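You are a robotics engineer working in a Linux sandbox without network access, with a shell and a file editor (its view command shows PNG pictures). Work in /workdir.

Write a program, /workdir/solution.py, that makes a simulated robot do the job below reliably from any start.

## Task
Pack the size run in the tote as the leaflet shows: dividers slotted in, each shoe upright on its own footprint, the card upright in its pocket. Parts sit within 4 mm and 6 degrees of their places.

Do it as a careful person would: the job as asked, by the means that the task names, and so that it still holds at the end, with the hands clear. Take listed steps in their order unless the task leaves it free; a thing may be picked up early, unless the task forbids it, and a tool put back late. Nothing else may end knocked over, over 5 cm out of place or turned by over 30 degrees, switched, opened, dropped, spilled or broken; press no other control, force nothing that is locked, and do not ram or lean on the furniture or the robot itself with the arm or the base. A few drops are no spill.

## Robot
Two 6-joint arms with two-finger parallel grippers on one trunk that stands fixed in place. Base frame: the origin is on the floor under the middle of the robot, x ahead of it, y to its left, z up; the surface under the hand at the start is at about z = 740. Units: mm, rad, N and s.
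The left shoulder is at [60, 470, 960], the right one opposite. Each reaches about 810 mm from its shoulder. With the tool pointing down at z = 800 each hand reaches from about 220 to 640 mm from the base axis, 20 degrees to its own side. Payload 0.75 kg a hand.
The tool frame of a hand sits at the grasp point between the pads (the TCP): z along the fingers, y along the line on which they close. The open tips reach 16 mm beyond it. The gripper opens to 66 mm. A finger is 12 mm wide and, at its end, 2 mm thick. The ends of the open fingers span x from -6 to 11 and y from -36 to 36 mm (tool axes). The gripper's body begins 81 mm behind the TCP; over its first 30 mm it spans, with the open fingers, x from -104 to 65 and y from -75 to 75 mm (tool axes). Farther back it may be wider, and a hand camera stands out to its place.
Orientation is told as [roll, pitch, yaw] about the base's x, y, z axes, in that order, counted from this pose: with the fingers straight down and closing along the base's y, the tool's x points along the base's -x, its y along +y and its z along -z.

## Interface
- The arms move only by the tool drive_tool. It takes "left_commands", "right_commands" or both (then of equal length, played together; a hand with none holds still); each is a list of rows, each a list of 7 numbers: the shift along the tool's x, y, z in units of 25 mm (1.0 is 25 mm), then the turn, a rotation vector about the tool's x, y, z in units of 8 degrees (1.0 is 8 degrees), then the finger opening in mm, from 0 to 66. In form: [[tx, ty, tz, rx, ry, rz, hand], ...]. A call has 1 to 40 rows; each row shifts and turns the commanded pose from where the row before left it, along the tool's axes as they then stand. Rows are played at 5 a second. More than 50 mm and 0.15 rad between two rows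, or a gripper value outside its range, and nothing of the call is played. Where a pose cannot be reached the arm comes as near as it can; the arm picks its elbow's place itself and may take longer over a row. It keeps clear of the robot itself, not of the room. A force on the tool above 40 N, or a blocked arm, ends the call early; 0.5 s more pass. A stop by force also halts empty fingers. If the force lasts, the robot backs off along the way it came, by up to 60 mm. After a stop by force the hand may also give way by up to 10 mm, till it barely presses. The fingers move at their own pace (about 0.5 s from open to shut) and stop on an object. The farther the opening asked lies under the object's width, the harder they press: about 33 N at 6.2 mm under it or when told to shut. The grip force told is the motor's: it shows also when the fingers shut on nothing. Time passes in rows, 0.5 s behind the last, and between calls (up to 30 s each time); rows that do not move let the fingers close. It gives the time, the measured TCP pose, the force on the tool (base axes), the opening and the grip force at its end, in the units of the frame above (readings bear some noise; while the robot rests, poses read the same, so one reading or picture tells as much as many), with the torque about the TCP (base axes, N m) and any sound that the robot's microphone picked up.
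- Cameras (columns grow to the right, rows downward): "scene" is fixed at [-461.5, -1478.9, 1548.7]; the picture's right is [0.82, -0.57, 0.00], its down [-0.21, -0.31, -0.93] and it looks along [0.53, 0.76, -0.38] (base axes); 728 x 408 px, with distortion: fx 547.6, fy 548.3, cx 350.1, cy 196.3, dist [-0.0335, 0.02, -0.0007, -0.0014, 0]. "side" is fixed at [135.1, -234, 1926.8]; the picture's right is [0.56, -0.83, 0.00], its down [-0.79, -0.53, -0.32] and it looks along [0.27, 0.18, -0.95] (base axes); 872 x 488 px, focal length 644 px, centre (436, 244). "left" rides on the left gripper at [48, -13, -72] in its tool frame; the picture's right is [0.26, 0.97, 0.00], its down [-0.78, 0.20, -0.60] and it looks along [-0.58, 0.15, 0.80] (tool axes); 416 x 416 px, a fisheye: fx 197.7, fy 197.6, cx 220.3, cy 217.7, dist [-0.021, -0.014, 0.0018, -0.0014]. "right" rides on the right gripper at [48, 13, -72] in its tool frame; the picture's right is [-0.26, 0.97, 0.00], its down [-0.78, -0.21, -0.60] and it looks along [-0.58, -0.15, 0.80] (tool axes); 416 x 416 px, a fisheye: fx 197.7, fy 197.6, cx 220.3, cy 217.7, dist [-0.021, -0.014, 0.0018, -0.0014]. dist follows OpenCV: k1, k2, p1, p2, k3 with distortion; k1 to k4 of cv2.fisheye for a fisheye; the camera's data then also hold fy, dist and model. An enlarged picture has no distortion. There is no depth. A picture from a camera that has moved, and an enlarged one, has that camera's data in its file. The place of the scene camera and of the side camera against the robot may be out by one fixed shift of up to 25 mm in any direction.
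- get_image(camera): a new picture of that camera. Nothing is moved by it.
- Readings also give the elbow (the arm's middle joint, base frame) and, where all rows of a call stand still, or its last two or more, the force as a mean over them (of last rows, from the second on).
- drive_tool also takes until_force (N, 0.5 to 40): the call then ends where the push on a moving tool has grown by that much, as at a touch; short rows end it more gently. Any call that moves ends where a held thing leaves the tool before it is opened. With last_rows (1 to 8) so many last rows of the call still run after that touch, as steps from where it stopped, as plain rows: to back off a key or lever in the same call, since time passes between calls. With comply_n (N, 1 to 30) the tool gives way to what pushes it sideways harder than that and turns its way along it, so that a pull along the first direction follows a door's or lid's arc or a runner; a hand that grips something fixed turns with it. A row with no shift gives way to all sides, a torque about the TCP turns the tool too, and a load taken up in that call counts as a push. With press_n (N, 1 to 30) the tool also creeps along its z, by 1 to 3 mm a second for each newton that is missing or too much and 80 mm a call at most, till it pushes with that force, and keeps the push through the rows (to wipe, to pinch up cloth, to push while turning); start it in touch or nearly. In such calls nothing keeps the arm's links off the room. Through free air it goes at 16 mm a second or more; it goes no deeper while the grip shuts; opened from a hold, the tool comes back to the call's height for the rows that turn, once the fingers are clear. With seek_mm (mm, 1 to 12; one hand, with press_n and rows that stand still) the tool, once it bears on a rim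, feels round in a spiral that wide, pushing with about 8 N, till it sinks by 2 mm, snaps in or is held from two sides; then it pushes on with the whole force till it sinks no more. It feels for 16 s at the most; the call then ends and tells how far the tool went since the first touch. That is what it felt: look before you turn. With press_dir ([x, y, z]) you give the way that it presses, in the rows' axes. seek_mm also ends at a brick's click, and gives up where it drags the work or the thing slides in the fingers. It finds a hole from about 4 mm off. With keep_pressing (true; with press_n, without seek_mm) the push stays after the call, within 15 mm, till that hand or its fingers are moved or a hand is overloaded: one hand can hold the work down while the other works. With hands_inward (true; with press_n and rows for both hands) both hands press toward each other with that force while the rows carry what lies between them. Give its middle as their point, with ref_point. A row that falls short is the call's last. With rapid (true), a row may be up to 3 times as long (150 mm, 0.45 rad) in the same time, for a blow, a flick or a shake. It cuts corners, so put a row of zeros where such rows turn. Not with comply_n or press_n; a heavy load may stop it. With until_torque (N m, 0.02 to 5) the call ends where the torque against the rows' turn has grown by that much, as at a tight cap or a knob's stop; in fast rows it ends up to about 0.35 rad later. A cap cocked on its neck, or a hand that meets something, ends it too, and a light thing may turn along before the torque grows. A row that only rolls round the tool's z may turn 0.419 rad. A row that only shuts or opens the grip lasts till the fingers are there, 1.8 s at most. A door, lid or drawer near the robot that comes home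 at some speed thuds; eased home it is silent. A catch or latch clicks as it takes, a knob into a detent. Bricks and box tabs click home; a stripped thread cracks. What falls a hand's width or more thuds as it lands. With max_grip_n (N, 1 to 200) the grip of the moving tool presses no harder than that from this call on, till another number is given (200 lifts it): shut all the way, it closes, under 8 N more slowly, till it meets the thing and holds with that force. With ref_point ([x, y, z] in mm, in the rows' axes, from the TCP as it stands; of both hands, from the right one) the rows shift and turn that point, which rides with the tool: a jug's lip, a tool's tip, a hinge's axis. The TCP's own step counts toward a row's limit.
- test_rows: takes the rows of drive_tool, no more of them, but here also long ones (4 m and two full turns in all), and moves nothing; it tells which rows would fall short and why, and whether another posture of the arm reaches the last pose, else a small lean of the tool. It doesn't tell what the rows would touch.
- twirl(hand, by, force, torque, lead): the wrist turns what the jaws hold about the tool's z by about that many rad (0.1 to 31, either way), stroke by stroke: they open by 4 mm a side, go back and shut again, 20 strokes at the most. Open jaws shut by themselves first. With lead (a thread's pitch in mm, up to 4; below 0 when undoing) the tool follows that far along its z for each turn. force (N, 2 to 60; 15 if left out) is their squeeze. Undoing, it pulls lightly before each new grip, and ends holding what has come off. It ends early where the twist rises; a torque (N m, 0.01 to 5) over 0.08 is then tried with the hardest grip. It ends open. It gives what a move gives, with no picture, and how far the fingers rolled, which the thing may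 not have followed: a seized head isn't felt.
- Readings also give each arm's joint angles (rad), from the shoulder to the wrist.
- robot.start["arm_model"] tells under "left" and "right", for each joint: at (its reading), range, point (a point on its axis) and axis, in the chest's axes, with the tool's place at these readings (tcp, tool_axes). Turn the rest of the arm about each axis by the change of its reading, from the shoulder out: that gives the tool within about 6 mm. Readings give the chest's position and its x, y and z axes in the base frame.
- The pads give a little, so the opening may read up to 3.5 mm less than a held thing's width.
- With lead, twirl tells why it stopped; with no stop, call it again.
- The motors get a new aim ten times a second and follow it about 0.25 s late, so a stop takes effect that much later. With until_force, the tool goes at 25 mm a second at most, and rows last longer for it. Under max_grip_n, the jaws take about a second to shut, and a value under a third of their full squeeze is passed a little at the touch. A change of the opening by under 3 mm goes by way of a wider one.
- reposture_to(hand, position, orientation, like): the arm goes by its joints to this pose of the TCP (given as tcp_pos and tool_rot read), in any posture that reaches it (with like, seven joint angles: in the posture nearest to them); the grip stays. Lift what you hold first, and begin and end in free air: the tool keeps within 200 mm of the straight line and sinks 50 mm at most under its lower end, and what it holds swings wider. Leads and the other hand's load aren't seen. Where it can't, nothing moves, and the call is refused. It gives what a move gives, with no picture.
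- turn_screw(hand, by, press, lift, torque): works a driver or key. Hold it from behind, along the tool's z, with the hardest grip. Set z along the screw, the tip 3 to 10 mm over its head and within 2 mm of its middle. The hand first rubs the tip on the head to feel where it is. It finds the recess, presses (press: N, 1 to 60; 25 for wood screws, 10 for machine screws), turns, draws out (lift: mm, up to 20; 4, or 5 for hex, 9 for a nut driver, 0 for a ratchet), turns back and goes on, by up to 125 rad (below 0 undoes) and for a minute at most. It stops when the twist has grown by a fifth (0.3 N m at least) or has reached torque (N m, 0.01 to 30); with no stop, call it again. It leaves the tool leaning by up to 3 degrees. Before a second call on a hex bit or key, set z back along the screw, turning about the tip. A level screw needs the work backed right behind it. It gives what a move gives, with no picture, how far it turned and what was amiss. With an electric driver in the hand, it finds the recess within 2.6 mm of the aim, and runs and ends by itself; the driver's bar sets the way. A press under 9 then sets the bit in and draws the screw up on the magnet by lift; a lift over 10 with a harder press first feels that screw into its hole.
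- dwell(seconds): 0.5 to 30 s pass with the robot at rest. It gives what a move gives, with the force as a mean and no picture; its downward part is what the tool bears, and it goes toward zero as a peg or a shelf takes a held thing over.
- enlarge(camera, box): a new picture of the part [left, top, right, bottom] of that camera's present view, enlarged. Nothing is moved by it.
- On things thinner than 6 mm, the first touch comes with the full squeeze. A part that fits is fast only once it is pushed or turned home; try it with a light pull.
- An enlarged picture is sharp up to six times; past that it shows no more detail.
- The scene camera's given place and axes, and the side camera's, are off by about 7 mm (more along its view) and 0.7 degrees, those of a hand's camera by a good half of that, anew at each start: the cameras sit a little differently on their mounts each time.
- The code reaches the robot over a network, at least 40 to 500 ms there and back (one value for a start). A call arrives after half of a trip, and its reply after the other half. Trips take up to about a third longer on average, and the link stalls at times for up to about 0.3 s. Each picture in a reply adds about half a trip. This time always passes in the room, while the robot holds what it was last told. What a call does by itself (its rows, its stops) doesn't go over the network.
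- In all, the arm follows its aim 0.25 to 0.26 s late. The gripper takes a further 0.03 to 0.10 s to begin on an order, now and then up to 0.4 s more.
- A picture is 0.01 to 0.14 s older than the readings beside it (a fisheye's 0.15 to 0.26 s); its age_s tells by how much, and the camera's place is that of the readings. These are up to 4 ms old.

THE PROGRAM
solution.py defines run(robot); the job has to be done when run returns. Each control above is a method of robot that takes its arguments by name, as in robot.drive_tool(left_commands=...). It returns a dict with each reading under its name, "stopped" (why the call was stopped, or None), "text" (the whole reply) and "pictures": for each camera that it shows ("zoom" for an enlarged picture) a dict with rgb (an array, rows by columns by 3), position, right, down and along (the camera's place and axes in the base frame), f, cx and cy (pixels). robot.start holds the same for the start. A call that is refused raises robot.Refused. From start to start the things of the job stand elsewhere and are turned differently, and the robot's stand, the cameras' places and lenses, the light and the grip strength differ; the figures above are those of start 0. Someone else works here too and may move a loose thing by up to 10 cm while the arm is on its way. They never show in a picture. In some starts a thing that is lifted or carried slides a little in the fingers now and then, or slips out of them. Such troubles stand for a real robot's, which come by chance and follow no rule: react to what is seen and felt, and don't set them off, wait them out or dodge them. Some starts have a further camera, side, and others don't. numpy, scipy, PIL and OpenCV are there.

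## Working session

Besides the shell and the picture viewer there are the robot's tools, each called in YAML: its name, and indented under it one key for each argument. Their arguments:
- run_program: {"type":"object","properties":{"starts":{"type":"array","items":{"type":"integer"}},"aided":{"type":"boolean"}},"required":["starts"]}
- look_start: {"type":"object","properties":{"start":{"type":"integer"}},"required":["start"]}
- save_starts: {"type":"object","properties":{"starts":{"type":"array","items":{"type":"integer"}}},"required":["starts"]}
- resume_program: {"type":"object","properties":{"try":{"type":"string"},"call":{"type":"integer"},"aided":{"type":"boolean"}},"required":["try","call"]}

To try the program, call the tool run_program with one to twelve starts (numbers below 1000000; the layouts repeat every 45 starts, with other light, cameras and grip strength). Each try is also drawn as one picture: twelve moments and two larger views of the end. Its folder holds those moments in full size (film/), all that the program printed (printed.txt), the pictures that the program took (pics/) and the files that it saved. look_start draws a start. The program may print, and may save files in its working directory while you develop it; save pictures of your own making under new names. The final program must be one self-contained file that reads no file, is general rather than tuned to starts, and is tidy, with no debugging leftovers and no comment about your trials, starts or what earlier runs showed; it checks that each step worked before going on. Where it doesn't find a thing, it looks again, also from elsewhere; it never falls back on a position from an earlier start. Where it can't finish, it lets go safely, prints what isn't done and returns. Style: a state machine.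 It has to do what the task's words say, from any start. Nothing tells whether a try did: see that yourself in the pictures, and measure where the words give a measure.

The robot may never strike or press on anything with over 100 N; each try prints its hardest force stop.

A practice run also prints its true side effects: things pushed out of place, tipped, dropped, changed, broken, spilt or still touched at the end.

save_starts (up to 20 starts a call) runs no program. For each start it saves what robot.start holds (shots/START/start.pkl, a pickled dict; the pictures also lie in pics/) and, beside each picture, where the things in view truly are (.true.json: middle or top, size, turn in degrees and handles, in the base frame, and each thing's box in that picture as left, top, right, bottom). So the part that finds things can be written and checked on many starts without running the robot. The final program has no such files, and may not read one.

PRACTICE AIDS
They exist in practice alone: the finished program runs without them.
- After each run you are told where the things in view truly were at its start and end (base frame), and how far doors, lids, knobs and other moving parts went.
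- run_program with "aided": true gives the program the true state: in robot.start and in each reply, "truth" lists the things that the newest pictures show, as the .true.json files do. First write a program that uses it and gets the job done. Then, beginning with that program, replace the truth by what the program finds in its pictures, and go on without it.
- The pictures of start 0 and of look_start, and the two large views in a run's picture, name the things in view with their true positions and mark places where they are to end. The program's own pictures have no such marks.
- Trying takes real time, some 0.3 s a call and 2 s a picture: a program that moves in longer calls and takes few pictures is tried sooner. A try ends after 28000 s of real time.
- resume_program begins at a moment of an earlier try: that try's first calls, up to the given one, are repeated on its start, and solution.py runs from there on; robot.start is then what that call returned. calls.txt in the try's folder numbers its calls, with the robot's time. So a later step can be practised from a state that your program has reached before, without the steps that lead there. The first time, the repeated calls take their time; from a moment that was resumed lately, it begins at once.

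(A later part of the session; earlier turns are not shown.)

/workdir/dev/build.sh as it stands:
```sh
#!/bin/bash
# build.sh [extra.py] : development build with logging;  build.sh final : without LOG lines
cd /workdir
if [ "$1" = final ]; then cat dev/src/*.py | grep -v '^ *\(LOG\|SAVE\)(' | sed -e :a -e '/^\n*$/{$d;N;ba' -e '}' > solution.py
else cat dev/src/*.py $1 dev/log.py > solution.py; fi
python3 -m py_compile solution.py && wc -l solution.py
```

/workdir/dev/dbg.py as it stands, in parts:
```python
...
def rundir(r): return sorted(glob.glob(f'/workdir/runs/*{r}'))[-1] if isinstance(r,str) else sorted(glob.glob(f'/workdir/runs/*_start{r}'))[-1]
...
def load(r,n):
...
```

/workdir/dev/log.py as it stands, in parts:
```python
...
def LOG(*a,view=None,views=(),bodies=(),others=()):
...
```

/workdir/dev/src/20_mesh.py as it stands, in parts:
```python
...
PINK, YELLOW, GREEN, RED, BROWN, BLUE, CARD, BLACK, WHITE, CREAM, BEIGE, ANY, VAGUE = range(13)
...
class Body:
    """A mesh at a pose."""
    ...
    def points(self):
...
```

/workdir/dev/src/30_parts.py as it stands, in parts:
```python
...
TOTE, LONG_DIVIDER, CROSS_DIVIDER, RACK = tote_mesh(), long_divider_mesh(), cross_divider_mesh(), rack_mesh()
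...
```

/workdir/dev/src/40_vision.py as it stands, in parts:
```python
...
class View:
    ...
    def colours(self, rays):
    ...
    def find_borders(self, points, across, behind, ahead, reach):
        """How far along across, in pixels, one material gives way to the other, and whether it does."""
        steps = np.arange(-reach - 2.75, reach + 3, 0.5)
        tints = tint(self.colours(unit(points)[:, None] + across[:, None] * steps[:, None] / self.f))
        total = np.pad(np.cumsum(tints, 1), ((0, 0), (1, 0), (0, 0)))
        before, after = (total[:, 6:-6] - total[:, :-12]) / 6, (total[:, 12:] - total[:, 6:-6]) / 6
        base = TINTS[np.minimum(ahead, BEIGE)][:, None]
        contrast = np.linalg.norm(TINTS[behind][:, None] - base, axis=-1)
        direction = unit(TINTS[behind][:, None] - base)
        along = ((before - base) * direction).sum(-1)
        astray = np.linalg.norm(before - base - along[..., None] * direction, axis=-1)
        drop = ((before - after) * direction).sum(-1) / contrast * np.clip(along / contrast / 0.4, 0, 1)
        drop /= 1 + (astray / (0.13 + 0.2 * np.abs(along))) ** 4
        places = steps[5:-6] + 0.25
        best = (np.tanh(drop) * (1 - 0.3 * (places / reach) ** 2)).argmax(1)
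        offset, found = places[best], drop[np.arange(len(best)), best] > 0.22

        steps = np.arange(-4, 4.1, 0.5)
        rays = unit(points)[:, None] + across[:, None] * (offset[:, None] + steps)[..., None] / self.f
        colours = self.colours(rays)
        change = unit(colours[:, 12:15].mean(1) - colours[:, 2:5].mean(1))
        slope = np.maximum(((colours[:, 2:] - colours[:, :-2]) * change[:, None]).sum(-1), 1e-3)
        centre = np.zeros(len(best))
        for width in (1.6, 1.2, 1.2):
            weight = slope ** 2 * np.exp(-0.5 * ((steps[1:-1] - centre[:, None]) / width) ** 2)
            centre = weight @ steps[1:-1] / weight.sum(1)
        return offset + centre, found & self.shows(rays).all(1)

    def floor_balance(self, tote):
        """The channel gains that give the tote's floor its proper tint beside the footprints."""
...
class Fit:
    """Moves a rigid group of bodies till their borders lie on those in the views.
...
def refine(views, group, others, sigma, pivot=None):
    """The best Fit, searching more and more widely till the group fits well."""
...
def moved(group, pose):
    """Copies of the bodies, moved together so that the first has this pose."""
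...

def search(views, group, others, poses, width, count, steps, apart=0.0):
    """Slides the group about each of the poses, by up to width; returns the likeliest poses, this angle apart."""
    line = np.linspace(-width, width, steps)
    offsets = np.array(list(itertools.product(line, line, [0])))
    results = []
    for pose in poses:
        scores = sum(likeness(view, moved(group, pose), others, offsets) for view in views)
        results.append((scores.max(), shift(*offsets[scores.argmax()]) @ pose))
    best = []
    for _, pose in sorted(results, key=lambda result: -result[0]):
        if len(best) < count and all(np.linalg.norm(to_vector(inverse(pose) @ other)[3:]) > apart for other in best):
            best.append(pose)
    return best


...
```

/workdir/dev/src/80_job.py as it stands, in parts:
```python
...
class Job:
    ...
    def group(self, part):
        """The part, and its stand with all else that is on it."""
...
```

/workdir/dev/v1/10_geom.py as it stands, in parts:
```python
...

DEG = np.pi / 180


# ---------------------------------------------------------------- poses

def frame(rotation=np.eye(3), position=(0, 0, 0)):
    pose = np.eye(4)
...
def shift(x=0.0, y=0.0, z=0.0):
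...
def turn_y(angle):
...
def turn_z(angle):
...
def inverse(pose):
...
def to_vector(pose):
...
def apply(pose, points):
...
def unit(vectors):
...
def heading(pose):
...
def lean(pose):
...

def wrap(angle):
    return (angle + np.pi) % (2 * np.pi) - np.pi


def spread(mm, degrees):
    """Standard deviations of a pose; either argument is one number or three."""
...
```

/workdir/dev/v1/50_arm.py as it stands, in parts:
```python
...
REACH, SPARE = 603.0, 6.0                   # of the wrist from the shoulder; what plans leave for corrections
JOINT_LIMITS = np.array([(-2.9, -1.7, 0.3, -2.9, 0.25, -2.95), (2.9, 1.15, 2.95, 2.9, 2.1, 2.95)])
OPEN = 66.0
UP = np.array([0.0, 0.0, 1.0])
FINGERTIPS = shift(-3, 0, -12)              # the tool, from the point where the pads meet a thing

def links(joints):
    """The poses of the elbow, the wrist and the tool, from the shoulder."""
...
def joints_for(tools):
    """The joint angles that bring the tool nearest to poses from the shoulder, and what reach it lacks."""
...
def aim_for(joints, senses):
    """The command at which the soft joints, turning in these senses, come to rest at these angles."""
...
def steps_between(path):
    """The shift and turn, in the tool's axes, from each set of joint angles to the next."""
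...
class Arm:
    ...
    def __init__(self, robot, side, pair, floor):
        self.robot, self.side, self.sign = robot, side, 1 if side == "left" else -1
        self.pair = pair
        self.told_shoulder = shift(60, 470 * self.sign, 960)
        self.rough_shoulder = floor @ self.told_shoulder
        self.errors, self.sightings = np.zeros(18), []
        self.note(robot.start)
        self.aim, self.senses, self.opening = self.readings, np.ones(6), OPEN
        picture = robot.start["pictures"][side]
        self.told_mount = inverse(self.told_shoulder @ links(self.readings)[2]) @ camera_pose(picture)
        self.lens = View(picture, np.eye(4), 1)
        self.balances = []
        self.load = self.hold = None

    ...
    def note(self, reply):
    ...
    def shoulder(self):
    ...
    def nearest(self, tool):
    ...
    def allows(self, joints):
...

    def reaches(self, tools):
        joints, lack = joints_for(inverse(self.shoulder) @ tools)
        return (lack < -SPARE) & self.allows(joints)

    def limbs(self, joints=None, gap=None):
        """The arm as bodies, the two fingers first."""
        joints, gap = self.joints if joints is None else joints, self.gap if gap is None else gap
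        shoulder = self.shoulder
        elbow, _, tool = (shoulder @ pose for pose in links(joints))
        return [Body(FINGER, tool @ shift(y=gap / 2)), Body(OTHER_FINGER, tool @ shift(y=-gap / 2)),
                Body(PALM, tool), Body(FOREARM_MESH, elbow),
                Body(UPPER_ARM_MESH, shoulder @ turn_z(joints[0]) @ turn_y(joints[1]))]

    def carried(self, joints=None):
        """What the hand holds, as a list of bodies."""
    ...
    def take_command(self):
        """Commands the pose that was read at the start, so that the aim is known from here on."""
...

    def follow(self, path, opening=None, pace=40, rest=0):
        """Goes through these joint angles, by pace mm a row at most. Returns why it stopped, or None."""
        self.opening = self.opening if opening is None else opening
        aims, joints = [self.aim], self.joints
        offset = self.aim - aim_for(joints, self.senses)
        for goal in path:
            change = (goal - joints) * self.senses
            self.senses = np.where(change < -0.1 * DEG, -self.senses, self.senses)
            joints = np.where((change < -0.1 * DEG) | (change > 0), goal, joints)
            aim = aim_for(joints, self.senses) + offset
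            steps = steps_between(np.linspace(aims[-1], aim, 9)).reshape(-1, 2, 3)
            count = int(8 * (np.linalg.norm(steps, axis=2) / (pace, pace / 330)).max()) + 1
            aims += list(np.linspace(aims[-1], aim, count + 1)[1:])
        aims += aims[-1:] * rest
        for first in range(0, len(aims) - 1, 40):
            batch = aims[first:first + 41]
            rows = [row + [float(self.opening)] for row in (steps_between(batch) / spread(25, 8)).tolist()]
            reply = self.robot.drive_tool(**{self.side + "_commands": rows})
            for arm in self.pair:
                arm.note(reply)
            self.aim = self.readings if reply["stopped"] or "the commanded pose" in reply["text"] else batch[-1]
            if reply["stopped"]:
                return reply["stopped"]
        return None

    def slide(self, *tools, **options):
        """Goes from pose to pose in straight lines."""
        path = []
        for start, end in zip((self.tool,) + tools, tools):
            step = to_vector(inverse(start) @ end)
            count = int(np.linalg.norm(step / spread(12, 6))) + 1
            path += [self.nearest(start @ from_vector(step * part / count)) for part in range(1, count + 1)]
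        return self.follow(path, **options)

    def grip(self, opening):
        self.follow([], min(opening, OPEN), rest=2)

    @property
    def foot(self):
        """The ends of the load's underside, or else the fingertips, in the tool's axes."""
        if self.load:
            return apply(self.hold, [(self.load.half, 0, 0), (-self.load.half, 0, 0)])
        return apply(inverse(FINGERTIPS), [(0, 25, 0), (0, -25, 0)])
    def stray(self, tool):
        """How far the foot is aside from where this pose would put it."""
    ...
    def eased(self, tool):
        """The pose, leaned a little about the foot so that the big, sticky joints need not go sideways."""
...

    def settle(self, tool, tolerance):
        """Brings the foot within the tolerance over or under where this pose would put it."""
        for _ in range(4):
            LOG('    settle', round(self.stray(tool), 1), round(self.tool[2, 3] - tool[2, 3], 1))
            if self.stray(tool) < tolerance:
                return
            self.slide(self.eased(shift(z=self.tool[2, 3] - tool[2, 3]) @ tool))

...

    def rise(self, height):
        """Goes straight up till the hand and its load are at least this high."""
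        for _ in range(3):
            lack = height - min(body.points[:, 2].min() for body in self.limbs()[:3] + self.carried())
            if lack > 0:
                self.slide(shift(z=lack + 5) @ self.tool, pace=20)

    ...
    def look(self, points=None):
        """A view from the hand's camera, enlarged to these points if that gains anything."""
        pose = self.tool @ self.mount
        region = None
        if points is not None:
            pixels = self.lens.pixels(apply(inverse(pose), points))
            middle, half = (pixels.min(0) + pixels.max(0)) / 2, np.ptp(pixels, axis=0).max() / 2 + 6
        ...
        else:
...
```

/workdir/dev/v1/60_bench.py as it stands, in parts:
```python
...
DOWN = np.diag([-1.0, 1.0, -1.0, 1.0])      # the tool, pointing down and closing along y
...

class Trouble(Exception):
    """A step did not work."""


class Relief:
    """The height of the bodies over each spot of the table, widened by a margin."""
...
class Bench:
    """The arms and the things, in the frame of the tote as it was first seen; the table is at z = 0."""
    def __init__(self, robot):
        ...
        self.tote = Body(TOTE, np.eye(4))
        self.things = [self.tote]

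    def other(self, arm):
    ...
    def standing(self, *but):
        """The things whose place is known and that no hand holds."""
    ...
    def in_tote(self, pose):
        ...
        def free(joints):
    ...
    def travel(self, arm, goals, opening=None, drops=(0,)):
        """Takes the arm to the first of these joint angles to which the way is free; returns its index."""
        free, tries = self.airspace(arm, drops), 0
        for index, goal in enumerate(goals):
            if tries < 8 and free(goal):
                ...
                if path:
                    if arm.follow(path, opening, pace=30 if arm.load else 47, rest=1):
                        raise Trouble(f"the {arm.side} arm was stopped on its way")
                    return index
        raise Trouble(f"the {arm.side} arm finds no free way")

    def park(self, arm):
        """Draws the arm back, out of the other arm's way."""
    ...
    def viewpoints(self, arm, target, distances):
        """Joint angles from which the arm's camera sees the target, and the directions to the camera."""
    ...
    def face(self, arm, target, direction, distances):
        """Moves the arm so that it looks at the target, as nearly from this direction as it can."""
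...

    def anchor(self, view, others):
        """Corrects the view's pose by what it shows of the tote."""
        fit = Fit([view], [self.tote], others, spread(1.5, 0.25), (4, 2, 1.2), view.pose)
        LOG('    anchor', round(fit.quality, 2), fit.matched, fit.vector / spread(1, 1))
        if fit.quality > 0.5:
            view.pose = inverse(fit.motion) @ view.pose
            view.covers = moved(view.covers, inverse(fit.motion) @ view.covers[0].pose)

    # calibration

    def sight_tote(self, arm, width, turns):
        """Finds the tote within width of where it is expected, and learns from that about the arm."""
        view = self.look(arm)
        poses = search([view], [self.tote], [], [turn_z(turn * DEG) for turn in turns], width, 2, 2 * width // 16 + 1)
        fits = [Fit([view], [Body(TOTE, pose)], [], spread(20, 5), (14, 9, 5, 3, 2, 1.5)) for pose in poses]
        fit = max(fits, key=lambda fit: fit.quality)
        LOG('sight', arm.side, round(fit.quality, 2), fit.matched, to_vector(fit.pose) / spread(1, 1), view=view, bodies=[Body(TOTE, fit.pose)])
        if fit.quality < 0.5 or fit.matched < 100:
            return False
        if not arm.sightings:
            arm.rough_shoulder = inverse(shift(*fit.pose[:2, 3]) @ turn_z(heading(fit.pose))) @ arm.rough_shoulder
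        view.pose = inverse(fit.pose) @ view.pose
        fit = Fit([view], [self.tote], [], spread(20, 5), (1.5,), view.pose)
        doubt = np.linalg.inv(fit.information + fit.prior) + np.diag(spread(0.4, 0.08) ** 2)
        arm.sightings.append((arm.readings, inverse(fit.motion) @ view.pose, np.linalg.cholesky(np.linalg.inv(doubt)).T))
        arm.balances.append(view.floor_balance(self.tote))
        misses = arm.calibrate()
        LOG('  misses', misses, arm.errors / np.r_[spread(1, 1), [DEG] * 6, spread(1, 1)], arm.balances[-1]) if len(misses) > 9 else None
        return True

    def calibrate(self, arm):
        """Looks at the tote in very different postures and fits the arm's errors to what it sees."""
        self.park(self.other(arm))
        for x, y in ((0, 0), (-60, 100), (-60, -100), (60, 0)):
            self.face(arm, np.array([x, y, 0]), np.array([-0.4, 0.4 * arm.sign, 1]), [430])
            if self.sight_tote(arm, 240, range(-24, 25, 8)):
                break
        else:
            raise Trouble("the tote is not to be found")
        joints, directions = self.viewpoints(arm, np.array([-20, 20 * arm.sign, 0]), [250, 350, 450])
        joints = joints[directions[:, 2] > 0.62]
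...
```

```bash
cd /workdir && cat > dev/t18.py <<'E'
from dbg import *
D=pickle.load(open(rundir(sys.argv[1])+'/ctl.pkl','rb'))
for side,r in eval(sys.argv[2]):
  print(side,r)
  for d in D:
    if d['side']==side and d['r']==r:
        e=(links(d['q1'])[2]-links(d['goal'])[2])[:3,3]; m=(links(d['q2'])[2]-links(d['q1'])[2])[:3,3]
        if d['k']==0: print(d['q1']/DEG, np.linalg.norm(links(d['q1'])[1][:3,3]))
        print(d['k'],'want',((d['goal']-d['q0'])/DEG)[[1,2]],'got',((d['q1']-d['q0'])/DEG)[[1,2]],'a-q',((d['a1']-d['q1'])/DEG)[[1,2,4]],'e',e.round(1),'creep',round(m[2],1))
E
python3 dev/t18.py 020_start5 "[('left',590),('left',660),('right',540)]"
```

```text
left 590
[-33.98  31.11  64.4   19.02  60.39 -40.39] 541.7859710445961
0 want [0.39 0.28] got [0.4 0.4] a-q [-0.   -0.63  0.02] e [ 0.7  1.7 -0.7] creep 0.0
1 want [0.1  0.64] got [0.29 0.4 ] a-q [-0.19 -0.39 -0.19] e [ 1.   1.3 -0.5] creep -0.6
2 want [-0.24  0.22] got [0. 0.] a-q [-2.14 -0.29 -0.26] e [-0.1 -1.3 -1.4] creep 0.0
3 want [0.04 1.28] got [-0.11  0.57] a-q [-2.03  0.43 -0.69] e [ 0.8 -0.7  5.2] creep -0.8
4 want [0.35 1.42] got [0.4  1.72] a-q [-0.36  0.02 -0.13] e [ 1.2  0.7 -1.6] creep 0.0
5 want [ 0.29 -0.87] got [ 0.23 -0.52] a-q [-0.31 -1.3   0.18] e [-1.6  0.3 -1.6] creep 0.2
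6 want [-0.18  1.24] got [-0.11  1.32] a-q [-2.2  -0.18 -0.27] e [-0.6 -0.9 -1. ] creep 0.0
7 want [0.17 0.69] got [-0.11  0.8 ] a-q [-0.2  -0.3  -0.12] e [-0.3 -0.5  2.2] creep 0.3
8 want [ 0.45 -0.4 ] got [ 0.52 -0.52] a-q [-0.27 -1.14  0.21] e [ 0.1  0.5 -0.1] creep 0.0
9 want [0.03 1.13] got [0.06 0.8 ] a-q [-0.3   0.14 -0.27] e [1.3 0.2 1.6] creep -1.2
10 want [0.04 0.79] got [0.11 0.63] a-q [-0.49  0.3  -0.34] e [ 0.  -1.   0.3] creep 0.0
11 want [-0.13  1.04] got [0.   0.46] a-q [-2.33  0.88 -0.89] e [-0.1 -1.5  1.6] creep 0.0
12 want [0.11 0.16] got [0.11 0.52] a-q [-0.62  0.52 -0.41] e [ 0.6  1.2 -1.8] creep 0.0
13 want [-0.24 -0.93] got [-0.23 -0.92] a-q [-2.34 -0.45 -0.26] e [-0.5  0.7 -0.5] creep 1.1
14 want [ 0.15 -0.09] got [ 0.23 -0.06] a-q [-0.59 -0.48 -0.34] e [ 0.5 -1.3 -0.5] creep 0.0
15 want [0.11 0.61] got [0.17 0.4 ] a-q [-0.65  0.69 -0.43] e [ 0.3 -0.8  0.9] creep -0.3
16 want [-0.52 -1.  ] got [-0.4  -1.26] a-q [-2.48 -0.07 -0.61] e [-1.6 -1.  -0.6] creep 0.0
17 want [-0.62 -0.83] got [-0.46 -0.69] a-q [-2.64 -0.21 -0.41] e [-0.9 -1.7 -2.3] creep 1.5
18 want [-0.07 -0.07] got [-0.4  0. ] a-q [-2.3  -0.05 -0.12] e [1.1 0.7 3.4] creep 0.0
19 want [0.57 0.69] got [0.86 0.4 ] a-q [-0.88  1.19 -0.77] e [ 1.3  1.5 -1.2] creep -0.6
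20 want [-0.2   1.19] got [-0.29  1.38] a-q [-2.5   0.89 -0.81] e [-1.   0.2 -0.5] creep 0.0
left 660
[-28.19  41.88  49.22  21.89  54.32 -35.18] 572.8579320786989
0 want [-0.16  0.6 ] got [0.   0.34] a-q [-2.4  -0.07 -0.09] e [ 0.8 -0.6  0. ] creep 0.0
1 want [-0.12  1.14] got [-0.4  1.6] a-q [-2.12 -0.53  0.04] e [-0.7  0.9  0.3] creep -0.4
2 want [ 0.45 -0.84] got [ 1.15 -2.18] a-q [-0.97 -0.21 -0.45] e [ 2.1  1.1 -0.1] creep 0.0
3 want [-0.75  2.97] got [-0.92  3.61] a-q [-2.65  0.11 -0.05] e [-0.7 -2.4 -1.4] creep -0.8
4 want [0.29 0.17] got [0.4  0.06] a-q [-0.91  0.11 -0.32] e [ 0.1  1.4 -1.1] creep 0.0
5 want [-0.17  0.22] got [0. 0.] a-q [-2.93  0.33 -0.52] e [ 1.2  2.1 -0.3] creep 0.5
6 want [0.04 1.05] got [-0.11  0.97] a-q [-2.82  0.47 -0.25] e [ 0.6 -0.6  2.2] creep 0.0
7 want [0.33 0.91] got [0.23 1.2 ] a-q [-0.87  0.17 -0.16] e [-0.6 -0.1 -0.4] creep -1.6
8 want [ 0.21 -0.79] got [ 0.  -0.8] a-q [-0.66 -1.06  0.21] e [-1.6 -1.1  1.3] creep 0.0
9 want [0.3 1. ] got [0.29 0.63] a-q [-0.64  0.27 -0.2 ] e [ 1.4 -0.   3.1] creep -4.0
10 want [0.05 0.41] got [0.   0.23] a-q [-0.71 -0.   -0.17] e [0.2 0.5 1.6] creep 0.0
11 want [0.25 0.59] got [0.06 0.57] a-q [-0.51  0.02 -0.13] e [-0.7 -2.1  2.3] creep -2.1
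12 want [ 0.04 -0.02] got [0.17 0.  ] a-q [-0.76 -0.1  -0.13] e [ 1.1  1.9 -1.2] creep 0.0
13 want [-0.33 -0.63] got [-0.17 -0.8 ] a-q [-2.77 -0.88 -0.01] e [ 0.   0.9 -1.4] creep 1.8
14 want [ 0.28 -0.32] got [0. 0.] a-q [-0.47 -1.2   0.64] e [ 1.8 -1.7  3.3] creep 0.0
15 want [0.21 0.78] got [0.   1.43] a-q [-0.26 -0.89  0.54] e [-3.3  1.3 -2.9] creep -2.0
16 want [-0.17 -2.18] got [-0.23 -2.92] a-q [-2.05 -1.39  0.09] e [ 0.6 -1.6  5.1] creep 0.0
17 want [ 0.12 -1.28] got [ 0.4 -1.6] a-q [-0.48 -1.07  0.18] e [ 0.4 -1.9 -1.4] creep 0.2
18 want [-0.65  1.05] got [-0.4   0.46] a-q [-2.58  0.54 -0.52] e [1.6 0.4 0.9] creep 0.0
19 want [-0.07  1.42] got [-0.17  1.49] a-q [-2.48  0.47 -0.54] e [0.2 0.8 0.9] creep 0.0
20 want [ 0.82 -0.24] got [ 1.09 -0.8 ] a-q [-0.9   0.08 -0.92] e [ 0.3 -1.6  0.6] creep 0.0
right 540
[11.4  40.39 44.69  0.   94.82 11.92] 580.1981265945575
0 want [-1.    2.98] got [-1.43  3.61] a-q [-2.64  1.23 -0.86] e [-0.9 -0.7  0.8] creep 0.0
1 want [0.3  0.57] got [0.   1.72] a-q [-0.5   0.08 -0.1 ] e [-0.9 -0.3 -3.2] creep -1.1
2 want [ 0.77 -2.2 ] got [ 0.92 -3.32] a-q [-0.77  0.25 -0.7 ] e [0.4 0.  4.5] creep 0.0
3 want [-0.88  3.97] got [-1.32  4.81] a-q [-2.16  0.37 -0.49] e [-1.   1.8 -0.3] creep 0.5
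4 want [0.5 0.3] got [0.8  0.11] a-q [-0.53  0.43 -0.79] e [-0.6 -1.3 -1.9] creep 0.0
5 want [-0.6   0.72] got [-0.97  1.15] a-q [-1.99  0.   -0.35] e [ 0.2 -0.8  1.2] creep 0.0
6 want [0.65 0.22] got [0.46 0.34] a-q [ 0.03 -0.12 -0.32] e [-0.3 -0.1  1.1] creep 0.0
7 want [0.21 0.99] got [0.52 0.46] a-q [-0.28  0.41 -0.62] e [ 0.6  0.7 -0.1] creep -1.1
8 want [-0.23  0.19] got [-0.4   0.52] a-q [-2.07  0.08 -0.37] e [-0.7  0.2 -0.1] creep 0.0
9 want [0.03 1.07] got [-0.11  0.8 ] a-q [-1.95  0.35 -0.69] e [ 0.1 -0.9  2.7] creep 1.1
10 want [0.31 0.94] got [0.23 2.01] a-q [ 0.07 -0.71  0.33] e [-0.6  1.6 -4.8] creep 0.0
11 want [-0.12  0.06] got [-0.11  0.11] a-q [-1.76 -0.77  0.31] e [-1.7  0.1 -0.3] creep -0.3
12 want [ 0.26 -0.59] got [ 0.29 -1.09] a-q [ 0.04 -1.28 -0.02] e [ 2.6 -1.8  2.4] creep 0.0
13 want [-0.11 -0.31] got [ 0.   -0.97] a-q [-1.9  -0.62  0.04] e [1.  1.1 2.5] creep 0.5
14 want [-0.13  0.81] got [0.   0.97] a-q [-1.98  0.17 -0.21] e [ 0.3 -0.  -2.1] creep 0.0
15 want [0.03 0.5 ] got [0.   0.34] a-q [-1.98  0.33 -0.42] e [-0.4  1.4  1.1] creep 0.0
16 want [-0.11 -1.51] got [-0.23 -1.43] a-q [-1.86 -0.7  -0.14] e [-0.8  0.5  0.7] creep 0.0
17 want [ 0.44 -2.56] got [ 0.69 -2.41] a-q [-0.27 -0.86  0.18] e [ 0.3  1.2 -3.1] creep 0.0
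18 want [-0.61  0.5 ] got [ 0.   -0.17] a-q [-2.72  0.78 -0.74] e [-0.7 -0.7 -2.2] creep 0.0
19 want [-0.6   1.79] got [-0.8   2.01] a-q [-2.5   0.56 -0.35] e [ 2.2 -0.5  0.8] creep -1.0
20 want [-0.47  1.96] got [-0.23  1.09] a-q [-2.68  1.15 -0.72] e [0.6 0.4 2.3] creep 0.0
```

```bash
cd /workdir && cat > dev/t19.py <<'E'
from dbg import *
for run in ('020_start5','020_start11'):
  D=pickle.load(open(rundir(run)+'/ctl.pkl','rb'))
  for side in ('left','right'):
    E=[d for d in D if d['side']==side]
    R=[]
    for d in E:
        mv=(d['q1']-d['q0'])*d['s1']
        ok=mv[1]>0.05*DEG and mv[2]>0.05*DEG
        a=links(d['a1'])[2]; b=links(aim_for(d['q2'],d['s1']))[2]
        R.append(np.r_[(b-a)[:3,3],Rotation.from_matrix(b[:3,:3]@a[:3,:3].T).as_rotvec()/DEG] if ok else np.full(6,np.nan))
    R=np.array(R); R2=np.vstack([r-np.nanmean(r,0) for r in np.split(R,4)])
    print(run,side,'means',[np.nanmean(r,0)[:3].round(1) for r in np.split(R,4)],'\n std',np.nanstd(R2,0))
    for lag in (1,2,3,5): print('  ac',lag,np.nanmean(R2[lag:]*R2[:-lag],0)/np.nanvar(R2,0))
    e=np.array([(links(d['q1'])[2]-links(d['goal'])[2])[:3,3] for d in E]); m=np.array([(links(d['q2'])[2]-links(d['q1'])[2])[:3,3] for d in E if d['k']%2])
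    print('  err',[x.std(0).round(1) for x in np.split(e,4)],'creep',m.std(0))
    if run=='020_start5' and side=='left': print(R[42:63,:3].T.round(1))
E
python3 dev/t19.py
```

```text
020_start5 left means [array([ 0.3, -0.8, -0.6]), array([ 0.6,  0. , -0.1]), array([-0.4,  0.2, -0.1]), array([ 0.2, -0.5, -3.8])] 
 std [1.03 1.18 1.44 0.13 0.18 0.17]
  ac 1 [ 0.56  0.56  0.44  0.09 -0.19  0.14]
  ac 2 [ 0.14  0.22  0.19 -0.25 -0.01 -0.18]
  ac 3 [-0.04  0.11  0.09 -0.03 -0.28 -0.04]
  ac 5 [-0.06 -0.02 -0.04  0.13 -0.18  0.12]
  err [array([0.9, 1. , 1.8]), array([1.2, 1. , 1.4]), array([1.1, 0.8, 1.2]), array([1.2, 1.4, 1.9])] creep [0.36 0.35 1.2 ]
[[ nan -0.5  nan  0.5  nan  0.8  0.9 -0.9 -1.5 -1.6 -1.3  nan -0.2 -0.1  nan -0.3 -0.7 -0.9  nan  0.2  nan]
 [ nan  0.3  nan -0.2  nan  1.3  1.2  1.5  0.3  1.2  1.1  nan -0.6 -0.6  nan -0.3 -1.9 -0.8  nan  0.7  nan]
 [ nan  0.8  nan  0.8  nan  1.4  2.  -1.1 -1.  -1.3 -0.8  nan -2.3 -0.8  nan -0.7  0.3  0.5  nan  0.5  nan]]
020_start5 right means [array([ 0.6,  0.5, -0.3]), array([ 0.2, -0.2,  1.4]), array([0.6, 1. , 0.4]), array([ 0.6,  0.2, -2.6])] 
 std [1.09 1.16 1.65 0.17 0.18 0.16]
  ac 1 [ 0.12  0.4   0.21  0.21 -0.14 -0.09]
  ac 2 [ 0.07 -0.08  0.11  0.01  0.01 -0.22]
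  ac 3 [ 0.1  -0.11  0.13 -0.01  0.17 -0.1 ]
  ac 5 [ 0.12 -0.15  0.    0.08 -0.14  0.05]
  err [array([1.1, 1.5, 1.6]), array([1. , 0.9, 2.3]), array([1.1, 0.9, 1.4]), array([1.4, 1.4, 3.2])] creep [0.33 0.37 0.72]
020_start11 left means [array([-0.5, -0.6, -1.6]), array([-0. ,  0.4, -0.8]), array([0.4, 0.1, 0.4]), array([-0.1, -0.2, -2.3])] 
 std [0.54 0.88 1.25 0.15 0.18 0.14]
  ac 1 [ 0.24  0.02 -0.11 -0.05  0.04  0.28]
  ac 2 [-0.06 -0.04  0.01  0.32 -0.08 -0.31]
  ac 3 [-0.07 -0.27 -0.26 -0.11 -0.11 -0.01]
  ac 5 [ 0.08  0.16 -0.13  0.04  0.13 -0.04]
  err [array([0.6, 1.1, 1.6]), array([0.8, 1. , 1.8]), array([0.5, 1.2, 0.8]), array([0.6, 1.2, 1.9])] creep [0.27 0.33 1.12]
020_start11 right means [array([-0.8, -0.4, -1. ]), array([-0.8, -0.4, -0.3]), array([-0.4, -0.6,  0.4]), array([-0.6, -0.9, -2.3])] 
 std [0.58 0.97 1.53 0.14 0.2  0.17]
  ac 1 [ 0.19  0.43 -0.2  -0.16  0.04  0.1 ]
  ac 2 [-0.11  0.08 -0.28  0.02 -0.18 -0.34]
  ac 3 [ 0.09 -0.13  0.09  0.04  0.12 -0.22]
  ac 5 [-0.02 -0.15  0.07  0.1  -0.06  0.07]
  err [array([0.7, 1.2, 1.5]), array([0.8, 1. , 3.6]), array([0.8, 0.8, 1.1]), array([0.8, 1.1, 1.6])] creep [0.32 0.31 0.83]
```

```bash
cd /workdir && python3 - <<'E'
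p='dev/src/50_arm.py'; s=open(p).read()
s=s.replace("        offset = self.aim - aim_for(joints, self.senses)\n","        self.bias += LEARNING * (self.aim - aim_for(joints, self.senses) - self.bias)\n").replace("aim = aim_for(joints, self.senses) + offset","aim = aim_for(joints, self.senses) + self.bias")
s=s.replace("        picture = robot.start[\"pictures\"][side]\n","        self.bias = np.zeros(6)\n        picture = robot.start[\"pictures\"][side]\n").replace("OPEN = 66.0\n","OPEN = 66.0\nLEARNING = 0.5\n")
open(p,'w').write(s)
E
cat > dev/x3.py <<'E'


def run(robot):
    import pickle
    global LEARNING
    bench=Bench(robot); rng=np.random.default_rng(1); D=[]
    for arm in bench.arms: arm.take_command()
    for arm in bench.arms:
      for gain,rest,pace in ((1,2,40),(0.5,0,40),(0.5,2,40),(0.25,2,40),(0.5,0,3)):
        LEARNING=gain
        for r,pitch,az in ((540,0,0.2),(660,40,0.4)):
            tool=arm.shoulder@turn_z(-az*arm.sign)@shift(r,0,-20 if pitch else -30)@turn_z(az*arm.sign)@turn_y(-pitch*DEG)@DOWN
            arm.follow([arm.nearest(shift(z=50)@tool)],rest=1)
            for k,h in enumerate([45,40,40,32,26,26,20,14,14,8,4,0,0,5,5,0,10,20,20,14,8]):
                goal=shift(*(rng.normal(0,1.5,2) if k%3==2 else (0,0)),h)@tool
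                a0,q0,s0=arm.aim,arm.readings,arm.senses
                arm.slide(goal,rest=rest,pace=pace); q1=arm.readings; f1=arm.force
                D.append(dict(v=(gain,rest,pace),side=arm.side,r=r,k=k,a0=a0,q0=q0,s0=s0,a1=arm.aim,s1=arm.senses,q1=q1,q2=arm.readings,goal=arm.nearest(goal),f1=f1,f2=arm.force))
      arm.follow([np.array([0.3*arm.sign,-0.2,1.9,0,1.4,0])])
    pickle.dump(D,open('ctl.pkl','wb'))
E
dev/build.sh dev/x3.py
```

```text
1584 solution.py
```

run_program:
  starts: [5]
  aided: true

```text
start 5: the program ran to its end; ended at 569 s after 444 calls; force stops 0; side effects: none; picture: runs/021_start5/film.png
truly, at the start (base frame, mm): brown divider middle [538.0, 195.0, 776.0], turned -7.0 degrees; brown divider middle [543.0, 231.0, 776.0], turned -7.0 degrees; brown divider middle [548.0, 267.0, 776.0], turned -7.0 degrees; white divider middle [552.0, 302.0, 776.0], turned -7.0 degrees; pink shoe middle [305.0, -421.0, 771.0], turned -147.0 degrees; pink shoe middle [544.0, -290.0, 771.0], turned 95.0 degrees; yellow shoe middle [329.0, 426.0, 773.0], turned -86.0 degrees; yellow shoe middle [561.0, -535.0, 773.0], turned 49.0 degrees; green shoe middle [338.0, -285.0, 775.0], turned -91.0 degrees; green shoe middle [481.0, -408.0, 775.0], turned 83.0 degrees; red shoe middle [354.0, -576.0, 778.0], turned -81.0 degrees; red shoe middle [593.0, 459.0, 777.0], turned -15.0 degrees; size run card middle [320.0, 260.0, 776.0], turned -104.0 degrees; grooved tote middle [441.0, -50.0, 776.0], turned -90.0 degrees; shoe strap middle [337.0, 427.0, 790.0], turned to -0.0 degrees (shut 0.0, open 110.0); shoe strap middle [595.0, 467.0, 796.0], turned to -0.0 degrees (shut 0.0, open 110.0)
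truly, at the end (base frame, mm): brown divider middle [538.0, 195.0, 776.0], turned -7.0 degrees; brown divider middle [543.0, 231.0, 776.0], turned -7.0 degrees; brown divider middle [548.0, 267.0, 776.0], turned -7.0 degrees; white divider middle [552.0, 302.0, 776.0], turned -7.0 degrees; pink shoe middle [305.0, -421.0, 771.0], turned -147.0 degrees; pink shoe middle [544.0, -290.0, 771.0], turned 95.0 degrees; yellow shoe middle [329.0, 426.0, 773.0], turned -86.0 degrees; yellow shoe middle [561.0, -535.0, 773.0], turned 49.0 degrees; green shoe middle [338.0, -285.0, 775.0], turned -91.0 degrees; green shoe middle [481.0, -408.0, 775.0], turned 83.0 degrees; red shoe middle [354.0, -576.0, 778.0], turned -81.0 degrees; red shoe middle [593.0, 459.0, 777.0], turned -15.0 degrees; size run card middle [320.0, 260.0, 776.0], turned -104.0 degrees; shoe strap middle [362.0, -574.0, 796.0], turned to -0.0 degrees (shut 0.0, open 110.0); shoe strap middle [337.0, 427.0, 790.0], turned to -0.0 degrees (shut 0.0, open 110.0); shoe strap middle [309.0, -427.0, 786.0], turned to -0.0 degrees (shut 0.0, open 110.0)
truly, parts that move: shoe strap turns from 0 (shut) to 110 (open) degrees: -0 at the start, -0 to -0 on the way, -0 at the end; shoe strap turns from 0 (shut) to 110 (open) degrees: -0 at the start, -0 to -0 on the way, -0 at the end; shoe strap turns from 0 (shut) to 110 (open) degrees: -0 at the start, -0 to -0 on the way, -0 at the end; shoe strap turns from 0 (shut) to 110 (open) degrees: -0 at the start, -0 to -0 on the way, -0 at the end; shoe strap turns from 0 (shut) to 110 (open) degrees: -0 at the start, -0 to -0 on the way, -0 at the end; shoe strap turns from 0 (shut) to 110 (open) degrees: -0 at the start, -0 to -0 on the way, -0 at the end; shoe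 strap turns from 0 (shut) to 110 (open) degrees: -0 at the start, -0 to -0 on the way, -0 at the end; shoe strap turns from 0 (shut) to 110 (open) degrees: -0 at the start, -0 to -0 on the way, -0 at the end
```

```bash
cd /workdir && cat > dev/t20.py <<'E'
from dbg import *
D=pickle.load(open(rundir(5)+'/ctl.pkl','rb'))
for v in dict.fromkeys(d['v'] for d in D):
    E=[d for d in D if d['v']==v]
    e=np.array([(links(d['q1'])[2]-links(d['goal'])[2])[:3,3] for d in E]); print(v,'rms',np.sqrt((e**2).mean(0)),'max',np.abs(e).max(0),'mean',e.mean(0),'F',np.abs([d['f1'] for d in E]).max(0))
E
python3 dev/t20.py
```

```text
(1, 2, 40) rms [1.1  1.24 2.66] max [3.36 2.96 9.4 ] mean [0.02 0.02 0.03] F [17.4  8.5  4.4]
(0.5, 0, 40) rms [0.96 1.29 1.76] max [2.5  3.62 6.36] mean [ 0.06 -0.07 -0.07] F [17.4  8.6  4.9]
(0.5, 2, 40) rms [0.89 1.11 2.1 ] max [3.39 2.9  9.28] mean [ 0.08  0.08 -0.12] F [16.7  7.8  5. ]
(0.25, 2, 40) rms [0.97 1.09 2.23] max [2.32 2.99 8.82] mean [ 0.08 -0.1  -0.15] F [16.1  8.1  5.1]
(0.5, 0, 3) rms [1.16 1.08 2.97] max [4.36 3.83 9.96] mean [-0.02  0.   -0.17] F [16.1  9.1  4.2]
```

```bash
cd /workdir && cat > dev/t21.py <<'E'
from dbg import *
import re
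out={}
for r in sys.argv[2:]:
    for l in open(rundir(r)+'/log.txt'):
        m=re.search(r'  (check|load) (.*?) [\d.]+ \d+ .*true \[(.*?)\] (\S+) (\S+) \[v(\d+)',l)
        if m and re.search(sys.argv[1],l):
            V,B,O,t=load(r,m.group(6)); true=np.array(m.group(3).split(),float); b=B[0]; board='shoe' not in l
            top=b.mesh.points[:,2].max(); c=[0,0,top/2 if board else 37.5*top/76.3]
            if m.group(1)=='check' and board and true[2]<40: b.pose=shift(*(true-c))@turn_z(round(heading(b.pose)/DEG/90)*90*DEG)
            f=refine(V,[b],O,spread((1,1,3),(.3,1,.3)) if board and m.group(1)=='check' else spread(3,2))
            out.setdefault((m.group(1),board),[]).append(np.r_[apply(f.pose,c)-true,lean(f.pose)/DEG-float(m.group(5)),f.quality])
for k,v in out.items():
    v=np.array(v); print(k,len(v),'mean',v.mean(0),'sd',v.std(0),'max',np.abs(v).max(0)[:4],'minq',v[:,4].min().round(2))
E
R="018_start4 019_start1 019_start2 019_start5"; python3 dev/t21.py . $R
cp dev/src/40_vision.py tmp/40.bak
python3 - <<'E'
p='dev/src/40_vision.py'; s=open(p).read()
s=s.replace("""        change = unit(colours[:, 12:15].mean(1) - colours[:, 2:5].mean(1))
""","""        before, after = colours[:, 2:5].mean(1), colours[:, 12:15].mean(1)
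        by_hue = (behind == BROWN)[:, None]             # a board's lit edge is brighter than both its sides
        change = unit(np.where(by_hue, unit(after) - unit(before), after - before))
""")
open(p,'w').write(s)
E
python3 dev/t21.py divider $R
```

```text
('load', True) 35 mean [-0.15 -0.24 -0.18 -0.01  0.9 ] sd [0.45 0.4  0.78 0.45 0.05] max [1.79 0.95 2.75 1.13] minq 0.68
('check', True) 16 mean [ 0.05  0.08 -0.46  0.31  0.91] sd [0.31 0.51 0.95 0.46 0.06] max [0.64 1.53 3.11 1.51] minq 0.8
('load', False) 32 mean [-0.22 -0.13 -0.17  0.27  0.79] sd [0.55 0.61 0.4  0.62 0.06] max [1.89 1.55 0.9  2.19] minq 0.63
('check', False) 32 mean [-0.3  -0.07  0.6   0.7   0.78] sd [0.68 0.72 0.65 0.52 0.08] max [1.31 1.65 2.35 2.76] minq 0.6
('load', True) 33 mean [-0.22 -0.26 -0.31 -0.05  0.92] sd [0.49 0.34 0.67 0.43 0.03] max [1.83 0.99 2.56 0.96] minq 0.82
('check', True) 15 mean [-0.03  0.01 -0.26  0.26  0.97] sd [0.25 0.38 0.68 0.35 0.03] max [0.49 0.67 1.86 0.91] minq 0.89
```

```bash
cd /workdir && python3 - <<'E'
def edit(p,*pairs):
    s=open(p).read()
    for a,b in pairs:
        assert s.count(a)==1,(p,a,s.count(a)); s=s.replace(a,b)
    open(p,'w').write(s)
def between(p,a,b):
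    s=open(p).read(); return s[s.index(a):s.index(b)]
p='dev/src/10_geom.py'
edit(p,('DEG = np.pi / 180\n','DEG = np.pi / 180\n\n\nclass Trouble(Exception):\n    """A step did not work."""\n'))
p='dev/src/50_arm.py'
edit(p,('LEARNING = 0.5\n',''),
(between(p,'    def reaches','    def limbs'),'''    def strain(self, tools):
        """What it costs to work at these poses: a stretched arm is unsteady."""
        joints, lack = joints_for(inverse(self.shoulder) @ tools)
        return np.where((lack < -SPARE) & self.allows(joints), (np.maximum(lack + 50, 0) / 38) ** 2, np.inf)

    def reaches(self, tools):
        return self.strain(tools) < np.inf

'''),
('        self.bias = np.zeros(6)\n','        self.bias, self.at_rest = np.zeros(6), True\n'),
(between(p,'    def follow','    def slide'),'''    def follow(self, path, opening=None, pace=40, rest=0):
        """Goes through these joint angles, by pace mm a row at most."""
        self.opening = self.opening if opening is None else opening
        aims, readings = [self.aim], self.readings
        for goal in path:
            change = (goal - self.errors[6:12] - readings) * self.senses
            readings = np.where((change < -0.1 * DEG) | (change > 0), goal - self.errors[6:12], readings)
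            self.senses = np.where(change < -0.1 * DEG, -self.senses, self.senses)
            aim = aim_for(readings, self.senses) + self.bias
            steps = steps_between(np.linspace(aims[-1], aim, 9)).reshape(-1, 2, 3)
            count = int(8 * (np.linalg.norm(steps, axis=2) / (pace, pace / 330)).max()) + 1
            aims += list(np.linspace(aims[-1], aim, count + 1)[1:])
        aims += aims[-1:] * rest
        for first in range(0, len(aims) - 1, 40):
            batch = aims[first:first + 41]
            rows = [row + [float(self.opening)] for row in (steps_between(batch) / spread(25, 8)).tolist()]
            reply = self.robot.drive_tool(**{self.side + "_commands": rows})
            for arm in self.pair:
                arm.note(reply)
            self.at_rest = False
            self.aim = self.readings if reply["stopped"] or "the commanded pose" in reply["text"] else batch[-1]
            if reply["stopped"]:
                raise Trouble(f"the {self.side} arm was stopped: {reply['stopped']}")
        self.bias = (self.bias + self.aim - aim_for(self.readings, self.senses)) / 2

'''),
('''        self.follow([], min(opening, OPEN), rest=2)
''','''        self.follow([], min(opening, OPEN), rest=2)
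        self.bias = np.zeros(6)

    def feels(self, part):
        """Whether the gap between the shut fingers suits the part."""
        return abs(self.gap - part.width) < 2 + 0.1 * part.width
'''),
(between(p,'    def settle','    def rise'),'''    def above(self, tool):
        return self.tool[2, 3] - tool[2, 3]

    def ease_to(self, tool, height):
        self.slide(self.eased(shift(z=height) @ tool))

    def settle(self, tool, tolerance):
        """Brings the foot within the tolerance over or under where this pose would put it."""
        height = self.above(tool)
        for _ in range(5):
            if self.stray(tool) < tolerance:
                return
            self.ease_to(tool, height)
            LOG('    settle', round(self.stray(tool), 1), round(self.above(tool), 1), self.force)

    def lower(self, tool, step, tolerance=np.inf):
        """Goes down to the pose in steps, within the tolerance of its line; backs off from what it meets."""
        rebuffs = 0
        for _ in range(40):
            if self.above(tool) < 1.2:
                return
            self.settle(tool, tolerance)
            above = max(self.above(tool), 1)
            height = above - above / np.ceil(above / step)
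            self.ease_to(tool, height)
            lag = self.above(tool) - height
            LOG('    lower', round(height), 'stray', round(self.stray(tool), 1), 'lag', round(lag, 1), self.force, self.gap)
            if lag > 1.5 and self.force[2] > max(7, 15 - 2 * lag):
                if self.above(tool) < 3:
                    return
                rebuffs, self.bias = rebuffs + 1, np.zeros(6)
                self.ease_to(tool, self.above(tool) + 5)
                if rebuffs == 3:
                    break
                self.settle(tool, 1.0)
        raise Trouble(f"the {self.side} hand meets something on its way down")

'''),
('''        pose = self.tool @ self.mount
''','''        if not all(arm.at_rest for arm in self.pair):
            reply = self.robot.dwell(seconds=0.5)
            for arm in self.pair:
                arm.note(reply)
                arm.at_rest = True
        pose = self.tool @ self.mount
'''))
p='dev/src/60_bench.py'
edit(p,('''class Trouble(Exception):
    """A step did not work."""


''',''),
('''                    if arm.follow(path, opening, pace=30 if arm.load else 47, rest=1):
                        raise Trouble(f"the {arm.side} arm was stopped on its way")
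                    return index
''','''                    return arm.follow(path, opening, pace=30 if arm.load else 47)
'''),
('to which the way is free; returns its index.','to which the way is free.'),
('for index, goal in enumerate(goals):','for goal in goals:'),
(between(p,'    def anchor','    # calibration'),'''    def anchor(self, view, others):
        """Corrects the view's pose by what it shows of the tote."""
        fit = Fit([view], [self.tote], others, spread(1.5, 0.25), (4, 2, 1.2), view.pose)
        LOG('    anchor', round(fit.quality, 2), fit.matched, fit.vector / spread(1, 1))
        if fit.quality > 0.3 and fit.matched > 40:
            view.pose = inverse(fit.motion) @ view.pose
            view.covers = moved(view.covers, inverse(fit.motion) @ view.covers[0].pose)

    def follow_tote(self, views, others):
        """Brings the tote's pose up to date; returns False if the views show that it is gone."""
        fit = refine(views, [self.tote], others, spread((3, 3, 0.01), (0.001, 0.001, 1)))
        LOG('    tote', round(fit.quality, 2), fit.matched, fit.vector / spread(1, 1))
        if fit.quality > 0.55 and fit.matched > 150 and np.linalg.norm(fit.vector / spread(1.5, 0.4)) > 1:
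            self.move_tote(fit.pose)
        return fit.quality > 0.25 or fit.expected < 250

    def move_tote(self, pose):
        move([thing for thing in self.standing() if self.in_tote(thing.pose)], pose)

    def look_with_both(self, arm, points):
        """A view from this arm, and one of the points from the other arm, both anchored on the tote."""
        views = [self.look(arm), self.look(self.other(arm), points)]
        others = self.standing() + arm.carried()
        if not self.follow_tote(views, others):
            self.tote_lost = True
            raise Trouble("the tote is not where it was")
        for view in views:
            self.anchor(view, others)
        return views

    def seek_tote(self, view, width, turns):
        """The Fit of the tote with all that is in it, within width and these turns of where it is expected."""
        group = [thing for thing in self.standing() if self.in_tote(thing.pose)]
        poses = [self.tote.pose @ turn_z(turn * DEG) for turn in turns]
        fits = [Fit([view], moved(group, pose), [], spread(20, 5), (14, 9, 5, 3, 2, 1.5))
                for pose in search([view], group, [], poses, width, 2, 2 * width // 16 + 1)]
        fit = max(fits, key=lambda fit: fit.quality)
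        LOG('sight', round(fit.quality, 2), fit.matched, to_vector(fit.pose) / spread(1, 1), view=view, bodies=[Body(TOTE, fit.pose)])
        return fit if fit.quality > 0.5 and fit.matched > 100 else None

    def views_round_tote(self, arm):
        """Takes the arm from place to place over the tote, and yields a view from each."""
        for x, y in ((0, 0), (-60, 100), (-60, -100), (60, 0)):
            self.face(arm, apply(self.tote.pose, (x, y, 0)), np.array([-0.4, 0.4 * arm.sign, 1]), [430])
            yield self.look(arm)

    def regain_tote(self, arm):
        for view in self.views_round_tote(arm):
            fit = self.seek_tote(view, 128, range(-24, 25, 8))
            if fit:
                self.move_tote(level(fit.pose))
                self.tote_lost = False
                return
        raise Trouble("the tote is not to be found")

'''),
('        self.things = [self.tote]\n','        self.things, self.tote_lost = [self.tote], False\n'))
s=open(p).read()
s=s[:s.index('    def sight_tote')]+'''    def learn(self, arm, view, width, turns):
        """Learns about the arm from where its view shows the tote; returns whether it does."""
        fit = self.seek_tote(view, width, turns)
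        if fit is None:
            return False
        if not arm.sightings:
            arm.rough_shoulder = inverse(level(fit.pose)) @ arm.rough_shoulder
        view.pose = inverse(fit.pose) @ view.pose
        fit = Fit([view], [self.tote], [], spread(20, 5), (1.5,), view.pose)
        doubt = np.linalg.inv(fit.information + fit.prior) + np.diag(spread(0.4, 0.08) ** 2)
        weight = np.linalg.cholesky(np.linalg.inv(doubt)).T
        arm.sightings.append((arm.readings, inverse(fit.motion) @ view.pose, weight))
        arm.balances.append(view.floor_balance(self.tote))
        misses = arm.calibrate()
        LOG('  misses', arm.side, misses.max().round(1), arm.errors / np.r_[spread(1, 1), [DEG] * 6, spread(1, 1)])
        if misses.max() > 9:
            raise Trouble("the sightings of the tote do not agree")
        return True

    def calibrate(self, arm):
        """Looks at the tote in very different postures and fits the arm's errors to what it sees."""
        self.park(self.other(arm))
        arm.sightings = []
        if not any(self.learn(arm, view, 240, range(-24, 25, 8)) for view in self.views_round_tote(arm)):
            raise Trouble("the tote is not to be found")
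        joints, directions = self.viewpoints(arm, np.array([-20, 20 * arm.sign, 0]), [250, 350, 450])
        joints = joints[directions[:, 2] > 0.62]
        for _ in range(16):
            seen = np.array([sighting[0] for sighting in arm.sightings] + [arm.readings])
            novelty = np.linalg.norm((joints[:, None] - seen) * (3, 2, 2, 1.5, 1.5, 0.7), axis=2).min(1)
            self.travel(arm, joints[np.argsort(-novelty)])
            self.learn(arm, self.look(arm), *((64, (-6, 0, 6)) if len(arm.sightings) < 4 else (0, (0,))))
            if len(arm.sightings) == 10:
                return
        raise Trouble(f"the {arm.side} camera does not see the tote well enough")

    def confirm(self, arm):
        """Makes sure that the tote still stands where this arm has seen it."""
        self.park(self.other(arm))
        if not any(self.learn(arm, view, 0, (0,)) for view in self.views_round_tote(arm)):
            raise Trouble("the tote is not where it was")

'''
open(p,'w').write(s)
edit('dev/src/10_geom.py',('''def wrap(angle):
    return (angle + np.pi) % (2 * np.pi) - np.pi
''','''def level(pose):
    """The pose set flat on the table."""
    return shift(*pose[:2, 3]) @ turn_z(heading(pose))
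'''))
edit('dev/src/40_vision.py',('def search(','''def move(group, pose):
    for body, copy in zip(group, moved(group, pose)):
        body.pose = copy.pose


def search('''))
E
cat > dev/ed.py <<'E'
def edit(p,*pairs):
    p='/workdir/dev/src/'+p; s=open(p).read()
    for pr in pairs:
        if len(pr)==3:
            assert s.count(pr[0])==1,(p,pr[0],s.count(pr[0]))
            i=s.index(pr[0]); j=s.index(pr[1],i+1) if pr[1] else len(s); s=s[:i]+pr[2]+s[j:]
        else:
            assert s.count(pr[0])==1,(p,pr[0],s.count(pr[0])); s=s.replace(*pr)
    open(p,'w').write(s)
E
grep -n 'wrap(' dev/src/*.py
```

```text
(no output)
```

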